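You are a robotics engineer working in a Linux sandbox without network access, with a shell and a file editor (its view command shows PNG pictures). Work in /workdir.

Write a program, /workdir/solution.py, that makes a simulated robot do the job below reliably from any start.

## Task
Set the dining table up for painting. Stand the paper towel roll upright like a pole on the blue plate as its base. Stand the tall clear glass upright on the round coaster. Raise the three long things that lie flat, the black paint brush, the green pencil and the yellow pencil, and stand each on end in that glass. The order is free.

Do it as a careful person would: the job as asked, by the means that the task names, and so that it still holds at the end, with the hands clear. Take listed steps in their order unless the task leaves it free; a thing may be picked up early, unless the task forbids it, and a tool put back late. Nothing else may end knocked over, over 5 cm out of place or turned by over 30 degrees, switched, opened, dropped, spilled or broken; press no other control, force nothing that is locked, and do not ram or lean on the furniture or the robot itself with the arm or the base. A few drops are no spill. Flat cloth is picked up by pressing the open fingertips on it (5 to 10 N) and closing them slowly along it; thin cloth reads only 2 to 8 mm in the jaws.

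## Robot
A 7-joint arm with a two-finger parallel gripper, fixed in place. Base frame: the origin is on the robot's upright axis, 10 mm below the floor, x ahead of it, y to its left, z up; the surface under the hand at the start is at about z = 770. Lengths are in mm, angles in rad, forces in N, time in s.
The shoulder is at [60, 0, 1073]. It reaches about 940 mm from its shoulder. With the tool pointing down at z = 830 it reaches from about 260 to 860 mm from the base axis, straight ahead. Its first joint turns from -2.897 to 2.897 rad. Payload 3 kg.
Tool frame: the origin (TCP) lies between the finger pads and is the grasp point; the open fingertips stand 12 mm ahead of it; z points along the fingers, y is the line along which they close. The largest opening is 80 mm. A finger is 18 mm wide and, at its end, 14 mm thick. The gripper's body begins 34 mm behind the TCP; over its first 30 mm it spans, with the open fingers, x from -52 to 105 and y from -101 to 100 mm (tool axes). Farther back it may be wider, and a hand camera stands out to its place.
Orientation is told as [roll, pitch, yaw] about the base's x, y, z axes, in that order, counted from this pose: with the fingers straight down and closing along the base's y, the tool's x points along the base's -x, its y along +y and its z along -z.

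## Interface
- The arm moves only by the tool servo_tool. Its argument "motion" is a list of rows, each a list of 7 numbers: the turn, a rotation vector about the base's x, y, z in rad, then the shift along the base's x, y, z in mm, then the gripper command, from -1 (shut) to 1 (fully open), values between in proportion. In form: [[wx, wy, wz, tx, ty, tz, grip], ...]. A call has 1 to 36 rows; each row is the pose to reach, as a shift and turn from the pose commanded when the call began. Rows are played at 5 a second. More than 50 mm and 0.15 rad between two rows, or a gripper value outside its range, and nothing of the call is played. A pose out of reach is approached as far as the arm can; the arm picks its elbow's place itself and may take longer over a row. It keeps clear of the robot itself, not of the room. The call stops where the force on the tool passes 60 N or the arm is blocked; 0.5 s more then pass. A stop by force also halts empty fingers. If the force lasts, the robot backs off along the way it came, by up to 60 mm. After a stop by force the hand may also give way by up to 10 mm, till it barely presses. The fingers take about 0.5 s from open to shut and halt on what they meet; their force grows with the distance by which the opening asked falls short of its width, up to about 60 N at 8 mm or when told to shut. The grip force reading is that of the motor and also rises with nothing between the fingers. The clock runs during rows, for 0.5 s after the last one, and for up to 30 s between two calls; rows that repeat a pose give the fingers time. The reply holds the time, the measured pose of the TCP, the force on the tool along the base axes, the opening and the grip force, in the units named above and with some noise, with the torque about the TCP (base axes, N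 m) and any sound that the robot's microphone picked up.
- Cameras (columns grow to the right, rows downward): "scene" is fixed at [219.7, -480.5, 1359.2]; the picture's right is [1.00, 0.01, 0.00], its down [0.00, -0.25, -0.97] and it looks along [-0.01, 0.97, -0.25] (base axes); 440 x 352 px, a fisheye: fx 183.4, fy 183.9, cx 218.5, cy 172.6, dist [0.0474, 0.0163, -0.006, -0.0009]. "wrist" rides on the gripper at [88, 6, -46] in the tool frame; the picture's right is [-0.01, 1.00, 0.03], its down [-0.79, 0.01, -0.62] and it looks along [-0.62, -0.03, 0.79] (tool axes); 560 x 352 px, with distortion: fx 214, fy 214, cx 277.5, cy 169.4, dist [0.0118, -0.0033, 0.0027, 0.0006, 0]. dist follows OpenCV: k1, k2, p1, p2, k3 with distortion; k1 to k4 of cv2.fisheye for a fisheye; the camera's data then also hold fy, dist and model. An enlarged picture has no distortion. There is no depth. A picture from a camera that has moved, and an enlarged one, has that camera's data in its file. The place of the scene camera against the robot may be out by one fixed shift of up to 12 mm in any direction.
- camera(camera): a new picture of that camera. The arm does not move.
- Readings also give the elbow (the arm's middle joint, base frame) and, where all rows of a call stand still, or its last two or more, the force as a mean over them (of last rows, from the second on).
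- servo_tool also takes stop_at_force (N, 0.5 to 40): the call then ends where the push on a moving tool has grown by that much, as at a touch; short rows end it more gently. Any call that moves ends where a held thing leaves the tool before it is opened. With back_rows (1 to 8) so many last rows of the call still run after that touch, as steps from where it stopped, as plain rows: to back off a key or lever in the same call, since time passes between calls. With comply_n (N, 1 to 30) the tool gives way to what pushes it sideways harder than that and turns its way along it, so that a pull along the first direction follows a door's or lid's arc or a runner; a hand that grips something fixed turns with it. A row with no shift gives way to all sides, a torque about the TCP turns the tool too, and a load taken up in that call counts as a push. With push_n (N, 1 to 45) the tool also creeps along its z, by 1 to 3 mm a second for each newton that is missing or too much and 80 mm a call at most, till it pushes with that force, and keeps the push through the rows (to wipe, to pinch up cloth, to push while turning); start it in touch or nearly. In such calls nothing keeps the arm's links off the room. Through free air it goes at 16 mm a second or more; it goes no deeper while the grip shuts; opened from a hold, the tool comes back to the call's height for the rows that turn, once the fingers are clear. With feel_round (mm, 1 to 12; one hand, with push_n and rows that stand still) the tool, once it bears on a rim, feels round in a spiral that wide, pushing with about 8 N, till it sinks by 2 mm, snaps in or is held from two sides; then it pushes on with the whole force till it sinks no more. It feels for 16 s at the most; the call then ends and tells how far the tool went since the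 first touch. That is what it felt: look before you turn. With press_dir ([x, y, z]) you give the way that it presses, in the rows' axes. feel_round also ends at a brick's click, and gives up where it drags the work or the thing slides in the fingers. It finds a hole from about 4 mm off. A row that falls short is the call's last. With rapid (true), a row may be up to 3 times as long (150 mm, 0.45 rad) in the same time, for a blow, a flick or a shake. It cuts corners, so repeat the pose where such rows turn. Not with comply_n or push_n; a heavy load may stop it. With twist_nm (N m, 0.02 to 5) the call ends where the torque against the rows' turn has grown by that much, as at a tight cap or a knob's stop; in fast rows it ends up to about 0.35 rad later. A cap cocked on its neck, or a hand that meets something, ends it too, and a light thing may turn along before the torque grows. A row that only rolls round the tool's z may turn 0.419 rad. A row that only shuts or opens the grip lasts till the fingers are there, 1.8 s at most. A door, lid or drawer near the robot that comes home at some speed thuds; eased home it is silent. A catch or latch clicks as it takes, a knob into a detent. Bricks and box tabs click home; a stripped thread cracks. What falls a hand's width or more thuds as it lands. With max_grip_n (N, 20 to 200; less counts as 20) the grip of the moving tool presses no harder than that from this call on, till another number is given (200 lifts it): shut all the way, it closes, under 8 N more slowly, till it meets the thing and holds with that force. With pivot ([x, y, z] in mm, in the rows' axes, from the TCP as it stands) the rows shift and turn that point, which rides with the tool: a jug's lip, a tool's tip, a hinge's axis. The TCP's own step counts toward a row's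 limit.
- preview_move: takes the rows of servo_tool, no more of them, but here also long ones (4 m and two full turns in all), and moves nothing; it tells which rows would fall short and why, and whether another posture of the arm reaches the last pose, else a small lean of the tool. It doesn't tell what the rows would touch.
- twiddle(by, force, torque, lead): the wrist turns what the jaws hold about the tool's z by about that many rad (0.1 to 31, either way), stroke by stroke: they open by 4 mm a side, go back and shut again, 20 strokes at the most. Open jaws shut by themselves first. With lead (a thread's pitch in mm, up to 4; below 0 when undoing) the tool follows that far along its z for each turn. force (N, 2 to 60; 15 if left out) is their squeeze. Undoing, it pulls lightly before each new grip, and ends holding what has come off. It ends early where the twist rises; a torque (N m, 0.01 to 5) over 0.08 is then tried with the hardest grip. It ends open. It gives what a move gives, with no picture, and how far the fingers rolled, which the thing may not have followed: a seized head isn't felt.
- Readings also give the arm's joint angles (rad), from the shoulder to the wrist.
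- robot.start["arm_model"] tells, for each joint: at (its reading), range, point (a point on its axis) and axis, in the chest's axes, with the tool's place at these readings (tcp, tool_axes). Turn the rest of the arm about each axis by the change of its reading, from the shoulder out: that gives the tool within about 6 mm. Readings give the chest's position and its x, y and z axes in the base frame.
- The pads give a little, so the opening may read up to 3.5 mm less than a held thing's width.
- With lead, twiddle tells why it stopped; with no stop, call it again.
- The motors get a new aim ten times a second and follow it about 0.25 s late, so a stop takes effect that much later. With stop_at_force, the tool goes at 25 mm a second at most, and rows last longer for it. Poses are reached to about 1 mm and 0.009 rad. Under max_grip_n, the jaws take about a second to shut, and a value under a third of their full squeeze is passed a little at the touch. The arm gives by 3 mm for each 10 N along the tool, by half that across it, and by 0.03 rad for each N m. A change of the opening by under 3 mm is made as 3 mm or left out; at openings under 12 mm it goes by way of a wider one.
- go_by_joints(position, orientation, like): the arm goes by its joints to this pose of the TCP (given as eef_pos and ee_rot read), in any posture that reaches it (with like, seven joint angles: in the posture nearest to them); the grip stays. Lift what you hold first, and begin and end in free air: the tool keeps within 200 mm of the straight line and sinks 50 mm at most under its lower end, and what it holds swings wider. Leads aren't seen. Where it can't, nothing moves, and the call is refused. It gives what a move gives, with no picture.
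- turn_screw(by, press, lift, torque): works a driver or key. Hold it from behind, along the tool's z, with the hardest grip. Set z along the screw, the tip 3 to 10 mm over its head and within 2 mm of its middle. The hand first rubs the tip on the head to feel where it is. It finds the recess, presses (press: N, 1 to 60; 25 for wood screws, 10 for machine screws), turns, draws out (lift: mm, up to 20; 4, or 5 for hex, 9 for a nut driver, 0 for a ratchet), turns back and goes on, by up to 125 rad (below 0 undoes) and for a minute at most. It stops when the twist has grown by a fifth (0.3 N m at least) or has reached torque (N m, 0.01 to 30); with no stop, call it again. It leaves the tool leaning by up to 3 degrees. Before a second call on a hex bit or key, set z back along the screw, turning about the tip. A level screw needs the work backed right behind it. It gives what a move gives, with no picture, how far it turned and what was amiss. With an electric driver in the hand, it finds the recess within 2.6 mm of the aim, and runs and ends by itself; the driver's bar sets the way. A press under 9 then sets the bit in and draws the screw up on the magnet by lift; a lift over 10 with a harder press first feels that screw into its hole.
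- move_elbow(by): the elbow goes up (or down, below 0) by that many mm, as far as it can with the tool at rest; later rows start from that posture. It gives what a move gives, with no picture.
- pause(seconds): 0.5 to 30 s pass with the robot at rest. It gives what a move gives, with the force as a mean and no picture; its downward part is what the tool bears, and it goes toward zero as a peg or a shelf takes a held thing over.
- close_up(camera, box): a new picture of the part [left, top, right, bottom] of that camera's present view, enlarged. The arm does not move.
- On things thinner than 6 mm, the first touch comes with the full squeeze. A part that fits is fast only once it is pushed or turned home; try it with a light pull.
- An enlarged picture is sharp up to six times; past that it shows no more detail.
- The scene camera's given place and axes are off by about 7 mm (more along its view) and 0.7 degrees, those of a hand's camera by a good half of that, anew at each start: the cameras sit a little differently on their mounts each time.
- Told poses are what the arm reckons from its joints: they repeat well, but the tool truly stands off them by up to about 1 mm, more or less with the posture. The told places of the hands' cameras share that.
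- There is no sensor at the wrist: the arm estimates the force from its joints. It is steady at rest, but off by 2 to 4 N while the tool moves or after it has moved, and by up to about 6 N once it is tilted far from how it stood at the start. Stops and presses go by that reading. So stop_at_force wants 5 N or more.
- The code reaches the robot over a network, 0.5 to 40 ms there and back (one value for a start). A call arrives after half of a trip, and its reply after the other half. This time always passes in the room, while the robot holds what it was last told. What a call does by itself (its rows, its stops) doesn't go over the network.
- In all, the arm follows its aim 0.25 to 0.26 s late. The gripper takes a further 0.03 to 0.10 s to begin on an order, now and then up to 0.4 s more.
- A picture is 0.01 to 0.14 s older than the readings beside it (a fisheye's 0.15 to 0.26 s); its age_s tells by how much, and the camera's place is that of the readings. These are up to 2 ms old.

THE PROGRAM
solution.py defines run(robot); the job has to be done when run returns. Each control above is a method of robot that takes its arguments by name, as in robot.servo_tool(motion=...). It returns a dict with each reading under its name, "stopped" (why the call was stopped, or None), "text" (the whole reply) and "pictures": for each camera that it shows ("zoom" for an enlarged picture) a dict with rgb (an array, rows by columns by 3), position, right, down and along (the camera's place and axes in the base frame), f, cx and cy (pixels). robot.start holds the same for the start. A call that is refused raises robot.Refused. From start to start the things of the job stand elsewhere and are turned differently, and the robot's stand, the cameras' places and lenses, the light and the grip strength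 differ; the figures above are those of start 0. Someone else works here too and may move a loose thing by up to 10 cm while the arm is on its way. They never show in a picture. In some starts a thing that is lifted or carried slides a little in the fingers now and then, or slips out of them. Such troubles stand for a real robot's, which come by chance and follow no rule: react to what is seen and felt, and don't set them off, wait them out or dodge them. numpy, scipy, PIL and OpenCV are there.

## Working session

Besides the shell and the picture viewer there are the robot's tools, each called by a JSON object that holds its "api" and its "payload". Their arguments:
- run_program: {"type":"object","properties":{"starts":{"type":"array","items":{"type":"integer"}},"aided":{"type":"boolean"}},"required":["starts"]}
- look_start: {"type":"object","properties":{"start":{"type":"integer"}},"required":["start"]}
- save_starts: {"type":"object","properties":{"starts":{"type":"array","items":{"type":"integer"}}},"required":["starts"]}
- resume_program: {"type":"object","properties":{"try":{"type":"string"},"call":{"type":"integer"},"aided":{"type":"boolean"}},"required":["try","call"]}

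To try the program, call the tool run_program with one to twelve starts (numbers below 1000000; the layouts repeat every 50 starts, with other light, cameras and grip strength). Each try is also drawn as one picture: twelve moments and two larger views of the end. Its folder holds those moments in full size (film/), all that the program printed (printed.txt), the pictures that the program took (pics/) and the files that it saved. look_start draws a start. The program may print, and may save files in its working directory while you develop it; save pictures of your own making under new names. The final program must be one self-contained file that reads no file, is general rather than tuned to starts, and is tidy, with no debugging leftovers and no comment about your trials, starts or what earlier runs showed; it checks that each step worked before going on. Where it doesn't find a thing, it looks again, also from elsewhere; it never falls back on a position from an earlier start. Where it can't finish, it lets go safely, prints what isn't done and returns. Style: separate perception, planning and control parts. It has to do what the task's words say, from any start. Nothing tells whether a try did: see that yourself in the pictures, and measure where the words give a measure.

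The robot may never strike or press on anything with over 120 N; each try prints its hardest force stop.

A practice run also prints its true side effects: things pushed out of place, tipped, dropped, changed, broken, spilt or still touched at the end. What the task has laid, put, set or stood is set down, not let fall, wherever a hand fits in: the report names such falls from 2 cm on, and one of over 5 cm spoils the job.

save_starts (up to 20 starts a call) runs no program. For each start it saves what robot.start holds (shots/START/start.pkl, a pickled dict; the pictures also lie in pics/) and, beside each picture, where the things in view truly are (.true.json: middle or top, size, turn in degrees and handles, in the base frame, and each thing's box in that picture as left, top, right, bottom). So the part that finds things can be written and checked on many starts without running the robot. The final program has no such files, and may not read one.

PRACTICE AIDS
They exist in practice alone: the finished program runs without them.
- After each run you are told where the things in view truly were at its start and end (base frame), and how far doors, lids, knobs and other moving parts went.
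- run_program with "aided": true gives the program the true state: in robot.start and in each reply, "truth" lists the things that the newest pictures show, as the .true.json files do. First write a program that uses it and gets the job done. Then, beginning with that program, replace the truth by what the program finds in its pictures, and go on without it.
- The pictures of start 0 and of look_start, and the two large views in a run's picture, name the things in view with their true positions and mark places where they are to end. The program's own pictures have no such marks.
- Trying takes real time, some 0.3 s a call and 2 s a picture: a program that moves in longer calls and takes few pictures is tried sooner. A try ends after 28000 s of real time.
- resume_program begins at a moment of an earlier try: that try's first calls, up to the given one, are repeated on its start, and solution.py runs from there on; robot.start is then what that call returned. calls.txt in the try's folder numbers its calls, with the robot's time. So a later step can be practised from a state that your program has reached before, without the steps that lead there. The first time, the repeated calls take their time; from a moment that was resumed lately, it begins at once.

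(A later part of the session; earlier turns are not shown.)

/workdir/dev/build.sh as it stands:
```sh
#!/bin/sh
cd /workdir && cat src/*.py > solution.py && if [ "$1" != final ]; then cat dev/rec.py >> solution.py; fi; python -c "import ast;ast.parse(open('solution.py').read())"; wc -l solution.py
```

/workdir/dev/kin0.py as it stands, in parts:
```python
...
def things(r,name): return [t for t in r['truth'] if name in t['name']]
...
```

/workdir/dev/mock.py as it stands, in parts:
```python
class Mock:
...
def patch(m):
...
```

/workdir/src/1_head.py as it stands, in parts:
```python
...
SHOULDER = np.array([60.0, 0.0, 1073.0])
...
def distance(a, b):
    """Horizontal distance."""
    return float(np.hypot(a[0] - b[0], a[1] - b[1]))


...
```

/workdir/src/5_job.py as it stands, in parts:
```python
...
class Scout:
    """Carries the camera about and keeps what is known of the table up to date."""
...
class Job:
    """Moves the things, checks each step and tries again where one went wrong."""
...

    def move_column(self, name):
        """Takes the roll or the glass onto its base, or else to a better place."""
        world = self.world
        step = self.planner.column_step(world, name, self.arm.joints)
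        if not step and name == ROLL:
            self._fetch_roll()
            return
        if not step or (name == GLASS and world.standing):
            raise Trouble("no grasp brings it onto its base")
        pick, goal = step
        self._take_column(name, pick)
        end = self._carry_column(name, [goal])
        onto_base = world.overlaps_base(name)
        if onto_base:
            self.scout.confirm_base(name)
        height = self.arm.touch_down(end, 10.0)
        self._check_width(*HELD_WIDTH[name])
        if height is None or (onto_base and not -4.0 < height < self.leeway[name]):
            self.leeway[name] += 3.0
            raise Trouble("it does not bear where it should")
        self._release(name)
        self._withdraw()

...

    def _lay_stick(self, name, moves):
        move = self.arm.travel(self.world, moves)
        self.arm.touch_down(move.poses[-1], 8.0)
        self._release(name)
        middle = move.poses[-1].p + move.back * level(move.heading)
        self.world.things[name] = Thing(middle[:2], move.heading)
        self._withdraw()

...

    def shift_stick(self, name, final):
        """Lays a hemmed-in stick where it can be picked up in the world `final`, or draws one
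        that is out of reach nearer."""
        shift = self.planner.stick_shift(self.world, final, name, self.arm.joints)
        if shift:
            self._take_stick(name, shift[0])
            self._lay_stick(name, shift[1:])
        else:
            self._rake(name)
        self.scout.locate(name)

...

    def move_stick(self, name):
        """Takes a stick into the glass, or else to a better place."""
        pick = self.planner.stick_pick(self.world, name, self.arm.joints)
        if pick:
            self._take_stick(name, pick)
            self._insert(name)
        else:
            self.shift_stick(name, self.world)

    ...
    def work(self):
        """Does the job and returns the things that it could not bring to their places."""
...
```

View /tmp/s.png

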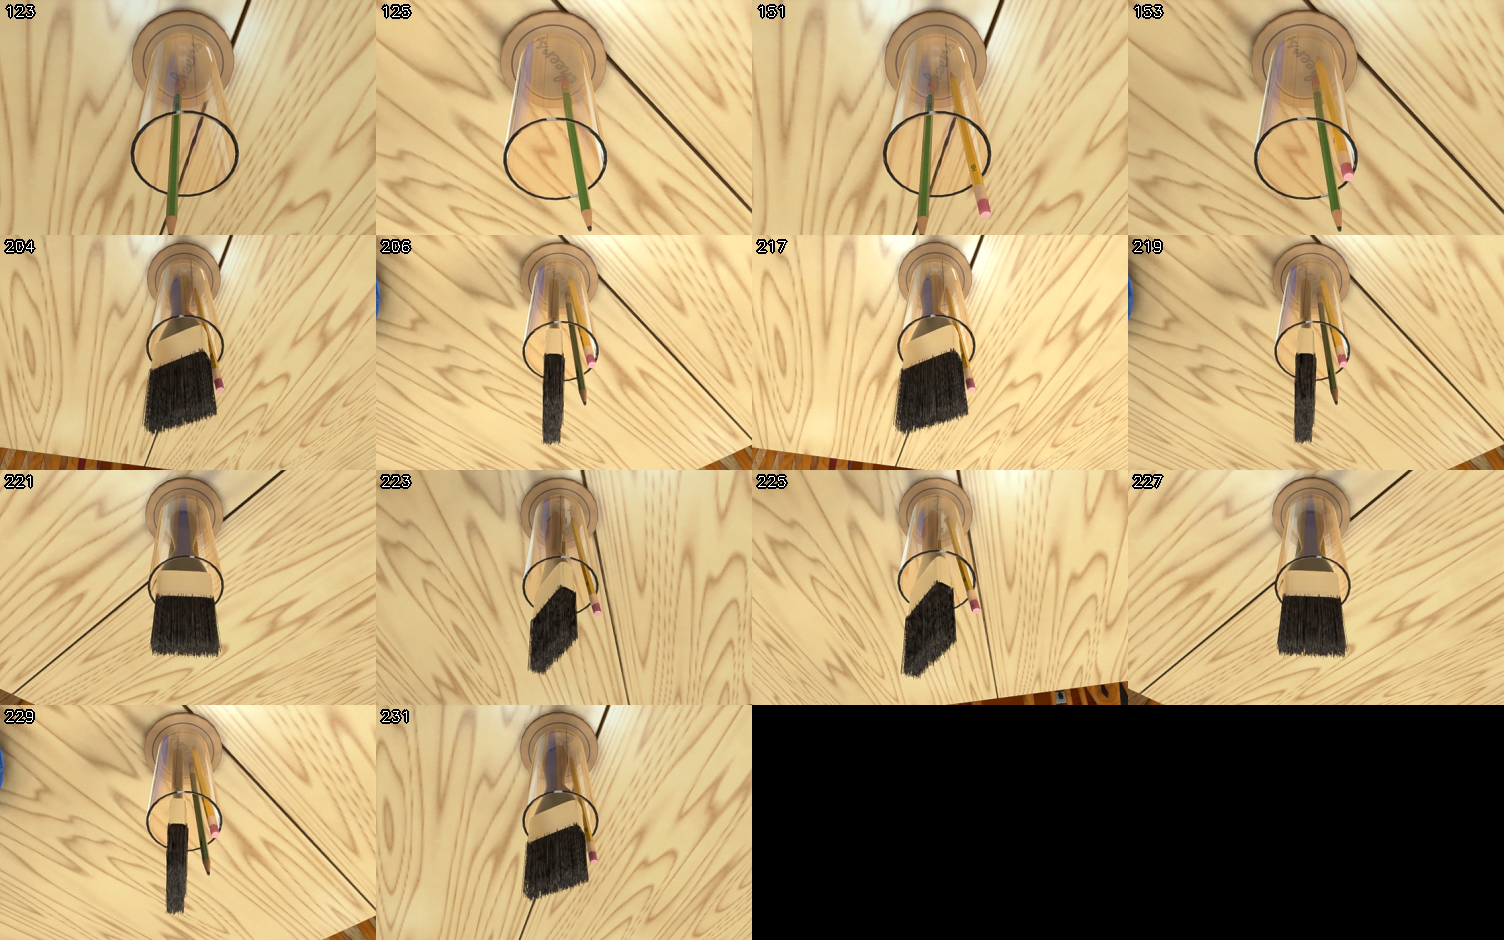

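```bash
cd /workdir && cat dev/t_mock.py dev/off.py; python -m pyflakes --version; cat src/2_perception.py | head -c 26000
```

```text
exec(open('/workdir/dev/off.py').read()); exec(open('/workdir/dev/mock.py').read())
import traceback
for n in map(int,sys.argv[1:]):
    m=Mock(n); T=patch(m); t=time.time()
    try: u=Job(m).work()
    except Exception as e: u=traceback.format_exc(-3)
    print(n,u or '',m.n,'%.0fs'%(time.time()-t),end='; ',flush=True)
import sys,time,pickle; sys.path.insert(0,'/workdir')
from tab2 import truth
import glob
for f in sorted(glob.glob('/workdir/src/*.py')): exec(compile(open(f).read(),f,'exec'))
NAMES={'paper towel roll':ROLL,'waffle plate':PLATE,'water glass':GLASS,'coaster':COASTER,'paint brush':BRUSH}
def world_of(T):
    w=World(min(t['foot_top_z'][0] for t in T)); pen=[GREEN,YELLOW]
    for t in T:
        n=NAMES.get(t['name']) or pen.pop(0)
        w.things[n]=Thing(np.array(t['centre'][:2]),np.radians(t['yaw'])+(np.pi if n==BRUSH else 0))
    return w
def setup(s):
    st=pickle.load(open(f'/workdir/shots/{s}/start.pkl','rb'))
    kin=Kinematics(st); q=np.array(st['joint angles']); tool=kin.pose(q); c=st['pictures']['wrist']
    mount=Pose(tool.to_own(c['position']),tool.R.T@np.column_stack([c['right'],c['down'],c['along']]))
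    return st,Planner(kin,mount),world_of(truth(s)),q
def outline_of(w):
    return cv2.convexHull(np.array([t.xy+110*level(a)[:2] for t in w.things.values() for a in HEADINGS],np.float32))
# ======================================================================================
# Perception
# ======================================================================================

AS_TOLD = Pose(np.zeros(3), np.eye(3))
GOOD_FIT = 0.5          # from this fit on (1 is perfect) a thing counts as found
IN_GLASS_FIT = 0.35     # the same for a stick that is seen through the glass
# Middle, length and half width of a held stick's straight part that is in the camera's view.
STRAIGHT_PART = {BRUSH: (-32.0, 32.0, 24.3), GREEN: (-9.0, 42.0, 3.2), YELLOW: (-9.0, 42.0, 3.2)}


def camera_pose(picture):
    axes = np.column_stack([picture["right"], picture["down"], picture["along"]])
    return Pose(np.array(picture["position"], float), Rotation.from_matrix(axes).as_matrix())


def hand_solids(opening):
    """Corners of the convex parts of the hand that its camera can see, in the tool frame."""
    finger = [[(x, y, z) for x in (-13, 13) for y, z in part]
              for part in ([(-3, 17), (18, 17), (-3, -14), (19, -14)],
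                           [(0, -10), (20, -10), (10, -50), (36, -34), (36, -50)])]
    solids = [(np.array(part) + [0, opening / 2, 0]) * [1, side, 1]
              for part in finger for side in (-1, 1)]
    return solids + [np.array(list(itertools.product((-54, 34), (-104, 104), (-36, -60))))]


class Grid(NamedTuple):
    """A level raster: x runs along its rows and y down its columns."""
    corner: np.ndarray
    step: float
    size: tuple

    @classmethod
    def covering(cls, places, margin, step):
        places = np.reshape(places, (-1, 2))
        size = (np.ptp(places, axis=0) + 2 * margin) / step
        return cls(places.min(0) - margin, step, (int(size[0]) + 1, int(size[1]) + 1))

    def place(self, cells):
        return self.corner + self.step * np.asarray(cells)

    def near(self, outline, margin):
        """Which cells lie within the margin of a convex outline."""
        outside = np.ones(self.size[::-1], np.uint8)
        corners = (np.reshape(outline, (-1, 2)) - self.corner) / self.step
        cv2.fillConvexPoly(outside, np.int32(np.rint(corners)), 0)
        return cv2.distanceTransform(outside, cv2.DIST_L2, 5) * self.step <= margin


class View:
    """A picture without distortion, in logarithmic colours, and where it was taken from."""

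    def __init__(self, picture, correction=AS_TOLD):
        self.colour = np.log(np.asarray(picture["rgb"], np.float32) + 12)
        self.lens = np.array([[picture["f"], 0, picture["cx"]],
                              [0, picture.get("fy", picture["f"]), picture["cy"]], [0, 0, 1]])
        self.told = camera_pose(picture)
        self.pose = self.told.carrying(correction)
        self.clear = np.ones(self.colour.shape[:2], np.float32)

    def pixels(self, points):
        seen = self.pose.to_own(points) @ self.lens.T
        centre, depth = self.lens[:2, 2], seen[..., 2:]
        return centre + (seen[..., :2] - depth * centre) / np.maximum(depth, 2.0)

    def without(self, solids):
        """This view, leaving out what some convex solids cover."""
        view = copy.copy(self)
        view.clear = self.clear.copy()
        for solid in solids:
            ahead = solid[self.pose.to_own(solid)[:, 2] > 0]
            if len(ahead):
                cv2.fillConvexPoly(view.clear, cv2.convexHull(np.int32(self.pixels(ahead))), 0)
        return view

    def sample(self, image, points):
        """Values of an image of this view's size at points in the room."""
        columns, rows = np.moveaxis(self.pixels(points), -1, 0)
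        return ndimage.map_coordinates(image, [rows, columns], order=1)

    def sees(self, points):
        return self.sample(self.clear, points) > 0.99

    def from_above(self, image, grid, z):
        """The image laid onto a level plane, and how finely each cell is seen (0: not at all)."""
        plane = np.column_stack([[grid.step, 0, 0], [0, grid.step, 0],
                                 at_height(grid.corner, z) - self.pose.p])
        mapping = self.lens @ self.pose.R.T @ plane
        rows, columns = np.indices(self.clear.shape, np.float32)
        a, b, c = np.float32(-self.pose.R[2] @ np.linalg.inv(self.lens))
        fall = a * columns + b * rows + c
        fineness = fall * np.float32(self.lens[0, 0] / max(self.pose.p[2] - z, 1.0))
        flags = cv2.INTER_LINEAR | cv2.WARP_INVERSE_MAP
        return (cv2.warpPerspective(image, mapping, grid.size, None, flags, cv2.BORDER_REPLICATE),
                cv2.warpPerspective(self.clear * (fall > 0.25) * fineness, mapping, grid.size,
                                    None, flags))


class Eyes:
    """Takes views with the hand's camera."""

    def __init__(self, robot):
        self.robot = robot
        self.whole = View(robot.start["pictures"]["wrist"])
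        tool, camera = tool_pose(robot.start), self.whole.told
        self.mount = Pose(tool.to_own(camera.p), tool.R.T @ camera.R)
        self.correction = AS_TOLD
        self.size = np.array(self.whole.clear.shape[::-1])

    def field(self, tool):
        """The camera's field of view at a pose of the tool."""
        view = copy.copy(self.whole)
        view.pose = tool.carrying(self.mount)
        return view

    def _close_up(self, low, high):
        reply = self.robot.close_up(camera="wrist", box=[int(edge) for edge in (*low, *high)])
        return View(reply["pictures"]["zoom"], self.correction)

    def quarters(self):
        """Four enlarged views that cover the whole field."""
        corners = np.array(list(itertools.product((0.0, 0.48), repeat=2)))
        return [self._close_up(low * self.size, (low + 0.52) * self.size) for low in corners]

    def aimed_at(self, tool, points):
        """An enlarged view of the points."""
        pixels = self.field(tool).pixels(points)
        low = np.clip(pixels.min(0), 0, self.size - 120)
        return self._close_up(low, np.clip(pixels.max(0), low + 120, self.size))


def blurred(image, sigma):
    return cv2.GaussianBlur(image, (0, 0), sigma)


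def brightness(view):
    return view.colour.mean(-1)


def colours_at(views, points):
    """All colours that the views show at some points."""
    return np.vstack([np.column_stack([view.sample(view.colour[..., channel], points)
                                       for channel in range(3)])[view.sees(points)]
                      for view in views])


# ---- the table's height and the camera's true place ----------------------------------------

def grain_matches(views, table, search):
    """Spots of the wood's grain found in two views: both views' numbers and the two rays."""
    outwards = [SHOULDER + 600 * level(bearing(view.pose.p)) for view in views]
    grid, half = Grid.covering(np.array(outwards)[:, :2], 500.0, 2.0), 10
    wide = half + int(search / grid.step)
    plans = []
    for view in views:
        plan, fineness = view.from_above(brightness(view), grid, table)
        plan = np.clip(128 + 700 * (plan - blurred(plan, 4)), 0, 255).astype(np.uint8)
        plans.append((plan, cv2.erode(np.uint8(fineness > 0.45), np.ones((2 * wide + 3,) * 2),
                                      borderValue=0)))
    matches = []
    for i, j in itertools.combinations(range(len(views)), 2):
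        (first, in_first), (second, in_second) = plans[i], plans[j]
        x, y, width, height = cv2.boundingRect(in_first & in_second)
        if min(width, height) < 10 or np.linalg.norm(views[i].pose.p - views[j].pose.p) < 20:
            continue
        box = np.s_[y:y + height, x:x + width]
        spots = cv2.goodFeaturesToTrack(first[box], 40, 0.01, 16, blockSize=11,
                                        mask=in_first[box] & in_second[box])
        for u, v in [] if spots is None else np.int32(spots[:, 0]) + (x, y):
            fit = cv2.matchTemplate(second[v - wide:v + wide + 1, u - wide:u + wide + 1],
                                    first[v - half:v + half + 1, u - half:u + half + 1],
                                    cv2.TM_CCOEFF_NORMED)
            best, cell = peak(fit)
            if best > 0.7 and 0 < cell.min() and cell.max() < len(fit) - 1:
                places = grid.place([(u, v), cell + (u, v) - (wide - half)])
                matches.append(((i, j), [views[k].pose.to_own(at_height(xy, table))
                                         for k, xy in zip((i, j), places)]))
    return matches


def peak(image):
    """The greatest value of an image and its column and row, to a fraction of a cell."""
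    _, best, _, (u, v) = cv2.minMaxLoc(image)
    cell = np.array([u, v], float)
    for axis, near in enumerate((image[v, max(u - 1, 0):u + 2], image[max(v - 1, 0):v + 2, u])):
        if len(near) == 3:
            cell[axis] += (near[2] - near[0]) / max(4 * near[1] - 2 * (near[0] + near[2]), 1e-9)
    return best, cell


def calibrate(views, table, doubt):
    """Makes the views agree on the wood's grain, given the table's height to within `doubt`.
    Returns the spots of the table top on which they agree and the camera's true pose against
    the told one; or None."""
    guess = state = np.array([0, 0, 0, 0, 0, 0, table], float)
    spread = np.array([3.0, 3.0, 7.0, 0.006, 0.006, 0.006, doubt])
    for search in (40.0, 14.0, 6.0):
        matches = grain_matches(views, state[6], search)
        if len(matches) < 60:
            return None
        numbers, rays = map(np.array, zip(*matches))
        told_p = np.array([view.told.p for view in views])[numbers]
        told_R = np.array([view.told.R for view in views])[numbers]

        def on_table(state):
            eyes = told_p + told_R @ state[:3]
            ways = np.einsum("mkij,mkj->mki", told_R, rays @ turn(state[3:6]).T)
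            return (eyes + ways * (state[6] - eyes[..., 2:]) / ways[..., 2:])[..., :2]

        def misfit(state, tolerance):
            apart = np.diff(on_table(state), axis=1)
            apart /= np.sqrt(1 + (apart ** 2).sum(-1, keepdims=True) / tolerance ** 2)
            return np.append(apart * np.sqrt(100 / len(apart)), (state - guess) / spread)

        for tolerance in (search, search / 3):
            state = optimize.least_squares(misfit, state, x_scale=spread, args=(tolerance,)).x
        correction = Pose(state[:3], turn(state[3:6]))
        for view in views:
            view.pose = view.told.carrying(correction)
    places = on_table(state)
    agreed = places[np.linalg.norm(places[:, 0] - places[:, 1], axis=1) < 2.0, 0]
    agreed = agreed[(np.linalg.norm(agreed[:, None] - agreed, axis=-1) < 70).sum(1) > 3]
    if len(agreed) < 60:
        return None
    return np.insert(agreed, 2, state[6], axis=1), correction


# ---- things on the table ---------------------------------------------------------------------

def ramp(values, low, high):
    return np.clip((values - low) / (high - low), 0, 1)


def coolness(view):
    return blurred(view.colour[..., 2] - view.colour[..., 0], 0.8)


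def blueness(view):
    return ramp(coolness(view), 0.15, 0.5)


def paints_of(name):
    """Two features; only this pencil's paint stands out against wood in both."""
    mixes = {GREEN: [(-1, 1, 0), (-1, 0.4, 0)], YELLOW: [(0, 1.4, -1), (1, 0.4, -1)]}[name]
    return [lambda view, mix=mix: view.colour @ mix for mix in np.float32(mixes)]


def mosaic(views, feature, grid, z):
    """The mean of a feature over the views on a level plane, and where it is known."""
    total = weight = 0.0
    for view in views:
        plan, fineness = view.from_above(feature(view), grid, z)
        total, weight = total + plan * fineness ** 2, weight + fineness ** 2
    return total / (weight + 1e-9), np.float32(weight > 0.02)


def offsets(reach, step):
    """The cells of a square filter, as complex numbers in mm from its middle."""
    line = step * np.arange(-int(reach / step) - 1, int(reach / step) + 2)
    return line + 1j * line[:, None]


def filtered(image, kernel):
    return cv2.filter2D(np.float32(image), -1, np.float32(kernel), borderType=cv2.BORDER_CONSTANT)


def known_mean(plan, known, kernel, least):
    """Mean of what is known under a kernel round each cell; it fades where less than the
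    share `least` is known."""
    kernel = kernel / kernel.sum()
    return filtered(plan * known, kernel) / np.maximum(filtered(known, kernel), least)


def band_mean(plan, known, step, inner, outer):
    radius = np.abs(offsets(outer, step))
    band = ramp(radius, inner - step, inner) - ramp(radius, outer, outer + step)
    return known_mean(plan, known, band, 0.15)


def edge_map(plan, known, step, radius):
    """For each cell, how well a feature (0 to 1) ends at a circle round it (up to 1)."""
    inside = band_mean(2 * plan - 1, known, step, radius - 6, radius - 0.5)
    outside = band_mean(1 - 2 * plan, known, step, radius + 0.5, radius + 6)
    return np.sqrt(np.maximum(inside, 0) * np.maximum(outside, 0))


def ring_map(views, grid, z, radii):
    """For each cell, how clearly the views show a thin dark ring with one of these radii round
    it (up to 1)."""
    total = weight = 0.0
    for view in views:
        plan, fineness = view.from_above(brightness(view), grid, z)
        fineness = np.minimum(cv2.erode(fineness, np.ones((3, 3))), 1.0) ** 2
        plan = blurred(plan, 1.0)
        bend = np.stack([cv2.Sobel(plan, -1, 2, 0) - cv2.Sobel(plan, -1, 0, 2),
                         2 * cv2.Sobel(plan, -1, 1, 1)])
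        total = total + bend * (fineness / (cv2.magnitude(*bend) + 0.04))
        weight = weight + fineness
    cells, fits = offsets(max(radii) + grid.step, grid.step), []
    for radius in radii:
        ring = ramp(np.abs(np.abs(cells) - radius), grid.step, 0)
        ring = ring / ring.sum() * np.exp(2j * np.angle(cells))
        fits.append((filtered(total[0], ring.real) + filtered(total[1], ring.imag))
                    / np.hypot(filtered(weight, np.abs(ring)), 0.2))
    return np.max(fits, 0)


def round_thing_map(views, name, grid, z):
    """For each cell, how well the views show the thing's top there, at the height z."""
    if name in RING:
        doubt = np.linspace(-1.8, 1.8, 7) if name == GLASS else np.zeros(1)
        return ring_map(views, grid, z, RING[name] + doubt)
    if name == PLATE:
        return edge_map(*mosaic(views, blueness, grid, z), grid.step, RADIUS[PLATE])
    dark, known = mosaic(views, lambda view: ramp(brightness(view), 4.8, 4.3), grid, z)
    paper = band_mean(1 - dark, known, grid.step, CORE_RADIUS + 6, RADIUS[ROLL] - 8)
    return edge_map(dark, known, grid.step, CORE_RADIUS) ** 1.4 * ramp(paper, 0.6, 0.85)


def roll_body_map(views, grid, table, area):
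    """For each cell, how far all views agree on a pale column standing there."""
    plan, known = mosaic(views, coolness, grid, table)
    wood = min(np.percentile(np.append(plan[area & (known > 0)], 0.0), 40), -0.1)

    def paleness(view):
        return (ramp(coolness(view), 0.85 * wood, 0.5 * wood) * (1 - blueness(view))
                * ramp(brightness(view), 4.2, 4.6) - 0.5)

    layers = [mosaic(views, paleness, grid, table + height) for height in (5, 40, 90, 160, 250)]
    return (np.mean([band_mean(*layer, grid.step, 0.0, RADIUS[ROLL]) for layer in layers], 0) * 1.4
            - band_mean(*layers[0], grid.step, RADIUS[ROLL] + 6, RADIUS[ROLL] + 30) * 0.6)


def painted(paints, width):
    """Where all paint features stand out in stripes under `width` cells wide (0 to 1)."""
    patch = np.ones((int(width / 2) * 2 + 1,) * 2)
    stripes = [cv2.morphologyEx(paint, cv2.MORPH_TOPHAT, patch) for paint in paints]
    return ramp(np.min(stripes, 0), 0.06, 0.24)


def blackness(view):
    red = view.colour[..., 0]
    return ramp(np.float32(np.percentile(red[::4, ::4], 70)) - red, 0.3, 0.9)


def stick_plan(views, name, grid, table):
    """Where a lying stick's colour shows (0 to 1), and where that is known."""
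    z = table + 0.6 * HEIGHT[name]
    if name == BRUSH:
        return mosaic(views, blackness, grid, z)
    paints, (known, _) = zip(*(mosaic(views, paint, grid, z) for paint in paints_of(name)))
    return painted(np.where(known, paints, 9), 15 / grid.step), known


def stick_pattern(name, cells):
    """Weights of the places (along + 1j * across) at which the stick's colour should show,
    and of some parts round them in which it should not."""
    along, across = cells.real, cells.imag
    if name == BRUSH:
        ends = np.maximum(BRUSH_OUTLINE[0, 0] - along, along - BRUSH_OUTLINE[-1, 0])
        outside = np.maximum(np.abs(across) - np.interp(along, *BRUSH_OUTLINE.T), ends)
        band = (FERRULE[0] < along) & (along < FERRULE[1])
        parts = [(outside < 0) & ~band, ((outside > 0) | band) & (outside < 10)]
    else:
        half = PAINTED / 2
        boxes = [(0, 0, half, 3), (0, -7, half, 2.5), (0, 7, half, 2.5),
                 (-half - 20, 0, 20, 3), (half + 20, 0, 20, 3)]
        parts = [(np.abs(along - x) < long) & (np.abs(across - y) < wide)
                 for x, y, long, wide in boxes]
    return np.array([part / part.sum() for part in parts])


def fit_stick(views, name, table, guess, share=0.9):
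    """How well a stick fits near a guess (up to 1), and its place.  The fit fades where less
    than that share of the stick is in view."""
    grid = Grid.covering(guess.xy, LENGTH[name] / 2 + 45, 0.8)
    plan, known = stick_plan(views, name, grid, table)
    images = blurred(plan * known, 1.0), blurred(known, 1.0)
    cells = offsets(LENGTH[name] / 2 + 22, 1.3)
    pattern = stick_pattern(name, cells)
    cells, pattern = cells[pattern.any(0)], pattern[:, pattern.any(0)]

    def misfit(change):
        places = cells * np.exp(1j * (guess.heading + change[2] / 60))
        u, v = guess.xy + change[:2] - grid.corner
        where = np.array([places.imag + v, places.real + u]) / grid.step
        shown, seen = (pattern @ ndimage.map_coordinates(image, where, order=1) for image in images)
        inside, *around = shown / np.maximum(seen, [share] + [0.2] * (len(seen) - 1))
        return (np.mean(around) + max(around)) / 2 - inside

    best = optimize.minimize(misfit, np.zeros(3), method="Nelder-Mead", options={
        "initial_simplex": np.vstack([np.zeros(3), 3 * np.eye(3)]), "xatol": 0.05, "fatol": 1e-4})
    return -best.fun, Thing(guess.xy + best.x[:2], guess.heading + best.x[2] / 60)


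def whole_pencil(views, table, paint):
    """The pencil whose painted part lies as `paint`: its middle is nearer to the eraser."""
    way = level(paint.heading)
    ends = (at_height(paint.xy, table + 4)
            + np.multiply.outer(np.outer([1, -1], PAINTED / 2 + np.arange(3, 20)), way))
    cool = sum(view.sample(coolness(view), ends).mean(1) * view.sees(ends).all() for view in views)
    return Thing(paint.xy + 4.5 * np.sign(cool[0] - cool[1]) * way[:2], paint.heading)


def sides_off_wood(views, world, name, thing):
    """How many sides of a lying stick show anything but the bare table top (0 to 2)."""
    line = (at_height(thing.xy, world.table)
            + np.outer(np.arange(-70, 70, 3), level(thing.heading)))
    aside = (37.0 if name == BRUSH else 14.0) * level(thing.heading + np.pi / 2)
    sides = 0.0
    for colours in (colours_at(views, line + aside), colours_at(views, line - aside)):
        if len(colours) > 10:
            change = colours - world.wood
            tint, shade = np.linalg.norm(np.diff(change), axis=1), change.mean(1)
            sides += ramp(np.median(np.hypot(tint, 0.35 * shade)), 0.16, 0.3)
    return sides


def search_stick(views, world, name, grid, area):
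    """The best fit of a lying stick in an area, and its place.  Edges of furniture resemble
    a pencil, but have no table top on both sides."""
    def judged(fit, thing):
        doubt = 0.08 if name == BRUSH else 0.22
        return fit - doubt * sides_off_wood(views, world, name, thing), thing

    plan, known = stick_plan(views, name, grid, world.table)
    cells = offsets(LENGTH[name] / 2 + 22, grid.step)
    found = []
    for heading in np.arange(72) * np.pi / (36 if name == BRUSH else 72):
        inside, *around = stick_pattern(name, cells * np.exp(-1j * heading))
        fit, cell = peak(area * filtered(plan * known, inside - np.mean(around, 0)))
        found.append(judged(fit, Thing(grid.place(cell), heading)))
    fit, thing = fit_stick(views, name, world.table, best_of(found)[1])
    return judged(fit, thing if name == BRUSH else whole_pencil(views, world.table, thing))


def best_of(found):
    return max(found, key=lambda pair: pair[0])


def screens(world, name):
    """The solids that may hide a thing or be taken for it."""
    others = {ROLL: [], PLATE: [ROLL], GLASS: [ROLL], COASTER: [ROLL, PLATE]}
    solids = [world.solid_of(other) for other in others.get(name, [ROLL, PLATE, GLASS])
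              if other in world.things]
    if name == COASTER and GLASS in world.things:
        solids.append(np.vstack([world.top_of(GLASS) + circle(RADIUS[GLASS] + 4),
                                 world.foot_of(GLASS) + circle(GLASS_FOOT)]))
    return solids


def search(views, world, name, outline, margin):
    """How well a thing fits at its likeliest place within `margin` of an outline, and that
    place."""
    views = [view.without(screens(world, name)) for view in views]
    wide = np.ptp(np.reshape(outline, (-1, 2)), axis=0).max() + 2 * margin > 600
    step = 2.0 if name in STICKS else 1.5 if wide else 1.0
    grid = Grid.covering(outline, margin + RADIUS.get(name, 110.0) + 15, step)
    area = grid.near(outline, margin)
    if name in STICKS:
        return search_stick(views, world, name, grid, area)
    if name in RING and ROLL in world.things:
        area &= ~grid.near(world.things[ROLL].xy + circle(RADIUS[ROLL])[:, :2], 25.0)
    foot = world.foot_of(name)[2] if name in world.things else world.table
    fit, cell = peak(area * round_thing_map(views, name, grid, foot + HEIGHT[name]))
    return fit, Thing(grid.place(cell))


def find_near(views, world, name, margin):
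    """A thing within `margin` of where it was last known to be, or None."""
    fit, thing = search(views, world, name, world.things[name].xy, margin)
    return thing if fit > GOOD_FIT else None


def find_on_table(views, world, name, margin=80.0):
    """A thing within `margin` of what was seen of the table, or None.  The roll's place is only
    rough."""
    if name == ROLL:
        grid = Grid.covering(world.outline, margin + 170.0, 6.0)
        places = grid.place(np.dstack(np.meshgrid(*map(range, grid.size))))
        area = (grid.near(world.outline, margin + 40.0)
                & (np.linalg.norm(places - SHOULDER[:2], axis=-1) < 1020.0))
        fit, cell = peak(area * roll_body_map(views, grid, world.table, area))
        thing = Thing(grid.place(cell))
    else:
        fit, thing = search(views, world, name, world.outline, margin)
    return thing if fit > GOOD_FIT else None


def still_there(view, world, name):
    """Whether a thing under the hand is where it was, as far as the hand lets that be seen."""
    last = world.things[name]
    if name not in STICKS:
        thing = find_near([view], world, name, 40.0)
        return thing is not None and distance(thing.xy, last.xy) < RADIUS[name] / 7
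    view = view.without(screens(world, name))
    line = np.outer(np.linspace(-0.4, 0.4, 20) * LENGTH[name], level(last.heading))
    if view.sees(world.top_of(name) + line).mean() < 0.35:
        return True
    fit, thing = fit_stick([view], name, world.table, last, 0.45)
    along, across, _ = turn([0, 0, -last.heading]) @ at_height(thing.xy - last.xy, 0)
    return (fit > 0.8 * GOOD_FIT and abs(along) < 25 and abs(across) < 9
            and abs(thing.heading - last.heading) < 0.08)


def straightest_edge(view, pose, length):
    """The ends of the straightest edge that runs within about 2 mm of a pose's x axis."""
    along, across = np.linspace(-length / 2, length / 2, 60), np.arange(-110, 110) * 0.02
    strip = pose.to_base(np.dstack(np.broadcast_arrays(along[:, None], across, 0.0)))
    light = blurred(np.exp(2 * view.colour), 1.0)
    colours = np.dstack([view.sample(light[..., channel], strip) for channel in range(3)])
    change = np.linalg.norm(ndimage.gaussian_filter1d(colours, 4, axis=1, order=1), axis=-1)
    crests = (change == ndimage.maximum_filter1d(change, 21, axis=1)) * change / (change + 60)
    slants = np.linspace(-0.05, 0.05, 161)
    columns = np.arange(len(across)) + np.outer(slants, along)[..., None] / 0.02
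    cells = np.broadcast_arrays(np.arange(len(along))[:, None], columns)
    fits = ndimage.map_coordinates(ndimage.gaussian_filter1d(crests, 2), cells, order=1).mean(1)
    slant, column = np.unravel_index(np.argmax(fits), fits.shape)
    return pose.to_base([(x, across[column] + slants[slant] * x, 0) for x in along[[0, -1]]])


def droop(view, name, stick):
    """The angle by which a held stick hangs lower than in the pose `stick`, from the point
    towards which its two edges converge."""
    middle, length, half = STRAIGHT_PART[name]
    sides = stick.to_base([(middle, y, 0.35 * HEIGHT[name]) for y in (-half, half)])
    normals = [np.cross(*(straightest_edge(view, Pose(side, stick.R), length) - view.pose.p))
               for side in sides]
    ahead, _, up = np.cross(*normals) @ stick.R
    return float(np.arctan2(-up * np.sign(ahead), abs(ahead)))


def search_in_glass(views, world, name):
    """How well a stick fits standing in the glass, and its ends from the glass's foot."""
    foot = world.foot_of(GLASS)
    lows = np.vstack([circle(0, 1), circle(8, 6), circle(15, 12), circle(22, 18)])
    rims = np.vstack([circle(0, 1), circle(10, 12), circle(20, 24), circle(29.5, 48)])
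    ways = rims - lows[:, None] + (HEIGHT[GLASS] - GLASS_FLOOR) * UP
    ways /= np.linalg.norm(ways, axis=-1, keepdims=True)
    lows = np.broadcast_to(lows[:, None] + GLASS_FLOOR * UP, ways.shape).reshape(-1, 3)
    ways = ways.reshape(-1, 3)
    coloured = np.r_[20:120:8, 172:216:4] if name == BRUSH else np.r_[26:150:6]
    points = foot + lows[:, None] + col
python3.13: No module named pyflakes
```

```bash
cd /workdir && export OMP_NUM_THREADS=1 OPENBLAS_NUM_THREADS=1 && dev/build.sh final && python - <<'E'
import ast,re,builtins,symtable
src=open('solution.py').read(); t=ast.parse(src)
names=set()
for n in ast.walk(t):
    if isinstance(n,(ast.FunctionDef,ast.ClassDef)): names.add(n.name)
for n in t.body:
    if isinstance(n,ast.Assign):
        for x in ast.walk(n):
            if isinstance(x,ast.Name) and isinstance(x.ctx,ast.Store): names.add(x.id)
    if isinstance(n,(ast.Import,ast.ImportFrom)): names|={a.asname or a.name for a in n.names}
print('unused',[n for n in names if len(re.findall(r'\b%s\b'%n,src))<2])
G={}; exec(compile(src,'solution.py','exec'),G)
def walk(s):
    for y in s.get_symbols():
        if y.is_global() and y.is_referenced() and y.get_name() not in G and not hasattr(builtins,y.get_name()): print('undefined',y.get_name(),s.get_name())
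    for c in s.get_children(): walk(c)
walk(symtable.symtable(src,'s','exec'))
for f in ast.walk(t):
    if isinstance(f,ast.FunctionDef):
        st={x.id for x in ast.walk(f) if isinstance(x,ast.Name) and isinstance(x.ctx,ast.Store)}|{a.arg for a in f.args.args}
        ld={x.id for x in ast.walk(f) if isinstance(x,ast.Name) and isinstance(x.ctx,ast.Load)}
        u=st-ld-{'_','self'}
        if u: print(f.name,u)
E
grep -n -i -E "open\(|pickle|truth|trial|start [0-9]|debug|imwrite" solution.py; (timeout 560 python dev/t_mock.py $(seq 0 24) > /tmp/m1.txt 2>&1 & timeout 560 python dev/t_mock.py $(seq 25 49) > /tmp/m2.txt 2>&1; wait); head -c 2500 /tmp/m1.txt; echo; head -c 2500 /tmp/m2.txt
```

```text
2158 solution.py
unused ['run']
brush: it has turned in the fingers by 5 degrees
0  136 10s; green pencil: it has turned in the fingers by -17 degrees
yellow pencil: it has turned in the fingers by -17 degrees
1  132 9s; yellow pencil: it has turned in the fingers by 17 degrees
yellow pencil: it has turned in the fingers by -17 degrees
yellow pencil: it has turned in the fingers by 17 degrees
yellow pencil: it has turned in the fingers by -17 degrees
yellow pencil: it has turned in the fingers by 17 degrees
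yellow pencil: it has turned in the fingers by -17 degrees
yellow pencil: it did not come down on the glass's floor
yellow pencil: it has turned in the fingers by 17 degrees
yellow pencil: it has turned in the fingers by 17 degrees
yellow pencil: it has turned in the fingers by -17 degrees
yellow pencil: it has turned in the fingers by 17 degrees
yellow pencil: it has turned in the fingers by -17 degrees
yellow pencil: it has turned in the fingers by 17 degrees
yellow pencil: it did not come down on the glass's floor
yellow pencil: it has turned in the fingers by 17 degrees
yellow pencil: it has turned in the fingers by -17 degrees
yellow pencil: it has turned in the fingers by 17 degrees
yellow pencil: it has turned in the fingers by -17 degrees
yellow pencil: it has turned in the fingers by 17 degrees
yellow pencil: it has turned in the fingers by -17 degrees
yellow pencil: it did not come down on the glass's floor
yellow pencil: it has turned in the fingers by 17 degrees
yellow pencil: it has turned in the fingers by 17 degrees
yellow pencil: it has turned in the fingers by -17 degrees
yellow pencil: it has turned in the fingers by 17 degrees
yellow pencil: it has turned in the fingers by -17 degrees
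yellow pencil: it has turned in the fingers by 17 degrees
yellow pencil: it did not come down on the glass's floor
yellow pencil: it has turned in the fingers by 17 degrees
yellow pencil: it has turned in the fingers by -17 degrees
yellow pencil: it has turned in the fingers by 17 degrees
yellow pencil: it has turned in the fingers by -17 degrees
yellow pencil: it has turned in the fingers by 17 degrees
yellow pencil: it has turned in the fingers by -17 degrees
yellow pencil: it did not come down on the glass's floor
yellow pencil: it has turned in the fingers by 17 degrees
yellow pencil: it has turned in the fingers by 17 degrees
yellow pencil: it has turned in the fingers by -17 degrees
yellow pencil: it has turned in the fingers by 17 degrees
yellow pencil: it has turned in the fing
25  123 9s; green pencil: it has turned in the fingers by 17 degrees
26  138 12s; yellow pencil: it has turned in the fingers by -6 degrees
27  128 7s; yellow pencil: it has turned in the fingers by -7 degrees
28  132 10s; green pencil: it has turned in the fingers by -4 degrees
29  157 10s; green pencil: it has turned in the fingers by 17 degrees
green pencil: it has turned in the fingers by -17 degrees
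green pencil: it has turned in the fingers by 17 degrees
green pencil: it has turned in the fingers by -17 degrees
green pencil: it has turned in the fingers by 17 degrees
green pencil: it has turned in the fingers by -17 degrees
green pencil: it did not come down on the glass's floor
30  147 11s; green pencil: it has turned in the fingers by -4 degrees
yellow pencil: it has turned in the fingers by -4 degrees
31  129 9s; green pencil: it has turned in the fingers by -17 degrees
green pencil: it did not come down on the glass's floor
green pencil: it has turned in the fingers by -17 degrees
green pencil: it did not come down on the glass's floor
green pencil: it has turned in the fingers by -17 degrees
green pencil: it did not come down on the glass's floor
green pencil: it has turned in the fingers by -17 degrees
green pencil: it did not come down on the glass's floor
green pencil: it has turned in the fingers by -17 degrees
green pencil: it did not come down on the glass's floor
green pencil: it has turned in the fingers by -17 degrees
green pencil: it did not come down on the glass's floor
yellow pencil: it has turned in the fingers by -17 degrees
brush: it has turned in the fingers by -4 degrees
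green pencil: it has turned in the fingers by -17 degrees
green pencil: it did not come down on the glass's floor
green pencil: it has turned in the fingers by -17 degrees
green pencil: it did not come down on the glass's floor
green pencil: it has turned in the fingers by -17 degrees
green pencil: it did not come down on the glass's floor
green pencil: it has turned in the fingers by -17 degrees
green pencil: it did not come down on the glass's floor
green pencil: it has turned in the fingers by -17 degrees
green pencil: it did not come down on the glass's floor
green pencil: it has turned in the fingers by -17 degrees
green pencil: it did not come down on the glass's floor
green pencil: it has turned in the fingers by -17 degrees
green pencil: it did not come down on the glass's floor
green pencil: it has turned in the fingers by -17 degrees
green pencil: it 
```

```bash
cd /workdir && export OMP_NUM_THREADS=1 OPENBLAS_NUM_THREADS=1 && grep -c droop dev/mock.py; sed -i 's/^import traceback/import traceback\nScout.droop_of=lambda *a:0.0/' dev/t_mock.py && (timeout 560 python dev/t_mock.py $(seq 0 24) > /tmp/m1.txt 2>&1 & timeout 560 python dev/t_mock.py $(seq 25 49) > /tmp/m2.txt 2>&1; wait); head -c 1500 /tmp/m1.txt; echo; head -c 1500 /tmp/m2.txt
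```

```text
0
0  134 9s; 1  125 8s; 2  119 9s; 3  123 8s; 4  123 8s; 5  157 11s; 6  137 8s; 7  122 8s; 8  125 9s; 9  129 8s; 10  135 9s; 11  130 8s; 12  134 9s; 13  120 7s; 14  126 8s; 15  122 7s; 16  119 7s; 17  116 7s; 18  125 8s; 19  125 8s; 20  123 7s; 21  129 7s; green pencil: it is out of the hand's reach
green pencil: it is out of the hand's reach
green pencil: it is out of the hand's reach
green pencil: it is out of the hand's reach
green pencil: it is out of the hand's reach
green pencil: it is out of the hand's reach
22 ['green pencil'] 370 28s; 23  122 8s; 24  123 8s; 
25  123 8s; 26  136 11s; 27  126 6s; 28  129 8s; 29  157 11s; 30  120 8s; 31  124 8s; 32  127 8s; brush: it is out of the hand's reach
brush: it is out of the hand's reach
brush: it is out of the hand's reach
brush: it is out of the hand's reach
brush: it is out of the hand's reach
brush: it is out of the hand's reach
33  159 14s; 34  128 8s; 35  120 7s; 36 ['green pencil'] 361 25s; 37  125 8s; 38  118 7s; 39  127 8s; 40  127 9s; 41  126 9s; 42  140 9s; 43  127 9s; 44  123 12s; 45  130 9s; 46  124 7s; 47  134 13s; 48  121 8s; 49  141 10s; 
```

```bash
cd /workdir && export OMP_NUM_THREADS=1 OPENBLAS_NUM_THREADS=1 && cat dev/mock.py; sed 's/^import traceback/import traceback\nMAST_RADIUS=MAST_HEAD_RADIUS=-1e4/' dev/t_mock.py > /tmp/t_mock2.py; python /tmp/t_mock2.py 22 33 36 | uniq -c; ls -d runs/*start{22,33,36,422,436,472,483,486,522,533,536} 2>/dev/null; for d in runs/044_start522 runs/046_start533 runs/046_start536; do echo $d; cat $d/printed.txt; done
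```

```text
class Mock:
    class Refused(Exception): pass
    def __init__(s,n,T=None):
        s.start=pickle.load(open(f'/workdir/shots/{n}/start.pkl','rb')); s.T=T or truth(n); s.start['truth']=s.T
        s.k=Kinematics(s.start); s.q=np.array(s.start['joint angles']); s.P=s.k.pose(s.q); s.w=80; s.held=None; s.n=0
        c=s.c=s.start['pictures']['wrist']; s.m=Pose(s.P.to_own(c['position']),s.P.R.T@np.column_stack([c['right'],c['down'],c['along']]))
        s.z=min(t['foot_top_z'][0] for t in s.T)
    def rd(s,stopped=None):
        if s.held:
            t,rel,d=s.held; t['centre']=list(s.P.to_base(rel)); d=t['dir']=s.P.R@d; t['yaw']=np.degrees(np.arctan2(d[1],d[0])); t['tilt']=round(np.degrees(np.arcsin(min(1,abs(d[2])))))
        return {'eef_pos':list(s.P.p),'ee_rot':list(Rotation.from_matrix(s.P.R@TOOL_AT_ZERO).as_euler('xyz')),'joint angles':list(s.q),'gripper_width':s.w,'stopped':stopped,'truth':s.T,'contact_force':[0,0,0],'finger_force':0,'pictures':{},'clock':0}
    def go_by_joints(s,position,orientation,like):
        s.n+=1; s.q=np.array(like); s.P=s.k.pose(s.q); return s.rd()
    def low(s):
        if not s.held: return s.P.p[2]-12*abs(s.P.R[2,2])-9*abs(s.P.R[2,0])-s.z
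        s.rd(); t=s.held[0]; z=t['centre'][2]-s.z
        on=lambda n:any(n in u['name'] and distance(u['centre'],t['centre'])<60 for u in s.T)
        if 'roll' in t['name']: return z-139.5-14*on('plate')
        if 'glass' in t['name']: return z-70-7*on('coaster')
        return z-(t['size'][0]/2+16 if t['tilt']>45 else t['size'][2]/2)
    def servo_tool(s,motion,**kw):
        s.n+=1; P0=s.P; M=np.array(motion); D=np.diff(np.vstack([np.zeros(7),M]),axis=0)
        assert len(M)<=36 and np.linalg.norm(D[:,:3],axis=1).max()<=.15 and np.linalg.norm(D[:,3:6],axis=1).max()<=50
        for r in M:
            P=Pose(P0.p+r[3:6],turn(r[:3])@P0.R); q,ok=s.k.inverse(P.p,P.R,s.q,8)
            if not ok[0]: print('MOCK short',np.round(s.q,2)); return s.rd('short')
            dz=P.p[2]-s.P.p[2]; s.q=q[0]; s.P=P
            if 'stop_at_force' in kw and dz<-.1 and s.low()<0: s.P=s.P.raised(-s.low()); return s.rd('force')
        w=(M[-1,6]+1)*40
        if w>0: s.rd(); s.held=None; s.w=w
        elif not s.held:
            def dist(t):
                c=np.array(t['centre']); d=level(np.radians(t['yaw']))
                if t['name'] in('pencil','paint brush'): return np.linalg.norm(c+np.clip((s.P.p-c)@d,-100,100)*d-s.P.p)
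                return np.linalg.norm(c+UP*t['size'][2]/2-s.P.p)
            t=min((t for t in s.T if t['name'] not in('coaster','waffle plate')),key=dist)
            s.held=(t,s.P.to_own(t['centre']),s.P.R.T@level(np.radians(t['yaw']))); s.w={'pencil':6.2,'paint brush':50.3,'water glass':70,'paper towel roll':56}[t['name']]
        return s.rd()
    def camera(s,camera,box=None):
        R=s.P.R@s.m.R; c={**s.c,'position':s.P.to_base(s.m.p),'right':R[:,0],'down':R[:,1],'along':R[:,2]}
        return {'pictures':{camera if box is None else 'zoom':c},'truth':s.T,'stopped':None}
    close_up=camera
    def pause(s,seconds): return s.rd()
def patch(m):
    import builtins
    pens=[t for t in m.T if t['name']=='pencil']; T={NAMES[t['name']]:t for t in m.T if t['name'] in NAMES}; T[GREEN],T[YELLOW]=pens
    out=outline_of(world_of(m.T))
    def th(n): return Thing(np.array(T[n]['centre'][:2]),np.radians(T[n]['yaw'])+np.pi*(n==BRUSH))
    def search(views,world,name,outline,margin):
        return float(margin!=14) * float(np.ndim(outline)>1 or distance(outline,T[name]['centre'])<margin),th(name)
    def search_in_glass(views,world,name):
        c=T[name]['centre']-world.foot_of(GLASS); d=T[name].get('dir',UP); d=d*np.sign(d[2])
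        return float(T[name]['tilt']>45),c+np.outer([-.5,.5],d)*LENGTH[name]
    globals().update(calibrate=lambda v,t,d:(np.insert(np.float64(out[:,0]),2,m.z+(2 if d>1 else 0),axis=1),AS_TOLD),search=search,search_in_glass=search_in_glass,find_on_table=lambda v,w,n,m=0:th(n),still_there=lambda v,w,n:distance(w.things[n].xy,T[n]['centre'])<5)
    return T
      6 green pencil: it is out of the hand's reach
      1 22 ['green pencil'] 370 33s; brush: it is out of the hand's reach
      5 brush: it is out of the hand's reach
      1 33  159 15s; 36 ['green pencil'] 361 24s; 
runs/011_start36
runs/015_start422
runs/020_start422
runs/021_start422
runs/021_start436
runs/031_start472
runs/037_start483
runs/037_start486
runs/044_start522
runs/046_start533
runs/046_start536
runs/044_start522
The table is set up for painting.
runs/046_start533
The table is set up for painting.
runs/046_start536
towel roll: it slid in the fingers or met something
green pencil: it was felt to stand in the glass, but can't be seen there
The table is set up for painting.
```

```bash
cd /workdir && export OMP_NUM_THREADS=1 OPENBLAS_NUM_THREADS=1 && cat > /tmp/t3.py <<'E'
exec(open('/workdir/dev/off.py').read()); exec(open('/workdir/dev/mock.py').read())
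Scout.droop_of=lambda *a:0.0
def tr(cls,n):
    f=getattr(cls,n)
    def g(s,name,*a):
        w=s.world; print(n,name,{k[:5]:(np.round(t.xy).astype(int).tolist(),round(np.degrees(t.heading))) for k,t in w.things.items() if k==name}); return f(s,name,*a)
    setattr(cls,n,g)
for n in ('_rake','_lay_stick','move_column','move_stick','shift_stick'): tr(Job,n)
for n in map(int,sys.argv[1:]):
    m=Mock(n); T=patch(m); print('==',n,{k:(np.round(t['centre'][:2]).astype(int).tolist(),t['yaw'],round(distance(t['centre'],SHOULDER))) for k,t in T.items()})
    print(Job(m).work())
E
python /tmp/t3.py 22 33 36 | awk '!s[$0]++'; grep -h -E "PRINT|grip" runs/044_start522/dbg.txt; cat tab2.py | head -30
```

```text
== 22 {'towel roll': ([860, 296], 21.0, 853), 'plate': ([620, -186], -74.0, 590), 'glass': ([669, 338], -3.0, 697), 'coaster': ([632, 122], -123.0, 585), 'brush': ([459, -218], -103.0, 455), 'green pencil': ([723, 483], 141.0, 820), 'yellow pencil': ([471, 211], -81.0, 462)}
shift_stick green pencil {'green': ([723, 483], 141)}
_rake green pencil {'green': ([723, 483], 141)}
green pencil: it is out of the hand's reach
move_column towel roll {'towel': ([860, 296], 21)}
move_column glass {'glass': ([669, 338], -3)}
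move_stick green pencil {'green': ([723, 483], 141)}
move_stick yellow pencil {'yello': ([471, 211], -81)}
move_stick brush {'brush': ([459, -218], 77)}
['green pencil']
== 33 {'towel roll': ([576, -630], -175.0, 814), 'plate': ([282, -695], -112.0, 730), 'glass': ([620, -425], 109.0, 703), 'coaster': ([449, -507], 121.0, 639), 'brush': ([278, -439], -73.0, 490), 'green pencil': ([497, -298], 86.0, 529), 'yellow pencil': ([385, -251], -162.0, 411)}
shift_stick brush {'brush': ([278, -439], 107)}
_rake brush {'brush': ([278, -439], 107)}
brush: it is out of the hand's reach
move_column towel roll {'towel': ([576, -630], -175)}
move_column glass {'glass': ([620, -425], 109)}
move_stick green pencil {'green': ([497, -298], 86)}
move_stick yellow pencil {'yello': ([385, -251], -162)}
move_stick brush {'brush': ([278, -439], 107)}
_lay_stick brush {}
move_stick brush {'brush': ([427, -309], 320)}
[]
== 36 {'towel roll': ([918, 54], -106.0, 860), 'plate': ([798, -293], -10.0, 794), 'glass': ([781, 344], 124.0, 799), 'coaster': ([684, 4], 59.0, 624), 'brush': ([581, -174], -27.0, 549), 'green pencil': ([724, 501], 135.0, 832), 'yellow pencil': ([548, 280], 139.0, 563)}
shift_stick green pencil {'green': ([724, 501], 135)}
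_rake green pencil {'green': ([724, 501], 135)}
move_column towel roll {'towel': ([918, 54], -106)}
move_column glass {'glass': ([781, 344], 124)}
move_stick green pencil {'green': ([724, 501], 135)}
move_stick yellow pencil {'yello': ([548, 280], 139)}
move_stick brush {'brush': ([581, -174], 153)}
62 grip <_take_column 57.20
85 grip <_take_column 70.90
106 grip <_take_stick 5.90
134 grip <_take_stick 6.60
163 grip <_take_stick 49.40
198 PRINT The table is set up for painting.<run The table is set up for painting.
import json,pickle,glob,sys,numpy as np
def truth(s):
    T={}
    for c in ('scene','wrist'):
        for t in json.load(open(f'shots/{s}/pics/000_{c}.true.json'))['things']:
            T[(t['name'],tuple(t['centre']))]=t
    return list(T.values())
if __name__=='__main__':
  for s in sorted(int(p.split('/')[1]) for p in glob.glob('shots/*')):
    d=pickle.load(open(f'shots/{s}/start.pkl','rb'))
    T=truth(s)
    w=d['pictures']['wrist']
    print('%3d'%s,'%4.0f %4.0f %4.0f'%tuple(d['eef_pos']),'z%d'%T[0]['foot_top_z'][0],' '.join('%s %3d@%4d%s'%(t['name'][:3] if t['name'][0]!='w' else t['name'].split()[1][:3],np.hypot(t['centre'][0]-60,t['centre'][1]),np.degrees(np.arctan2(t['centre'][1],t['centre'][0]-60)),'T' if t['tilt'] else '') for t in T))
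    print('        ',w['rgb'].shape,w['f'],w['cx'],w['cy'],np.round(w['position']-d['eef_pos']),np.round(w['along'],2),w['model'],w['dist'],d['pictures']['scene']['rgb'].shape,d['pictures']['scene']['model'],d['chest position'], set(tuple(t['size']) for t in T)-{(162,162,279),(200,200,25),(72,68,140),(96,96,7),(220,51,17),(172,8,8)})
```

```bash
cd /workdir && dev/build.sh final && cp solution.py dev/final_candidate.py && md5sum solution.py && tail -5 solution.py
```

```text
2158 solution.py
81e4dd9c53bd642f03657acaa5baf59e  solution.py


def run(robot):
    undone = Job(robot).work()
    print("Not in place: " + ", ".join(undone) if undone else "The table is set up for painting.")
```

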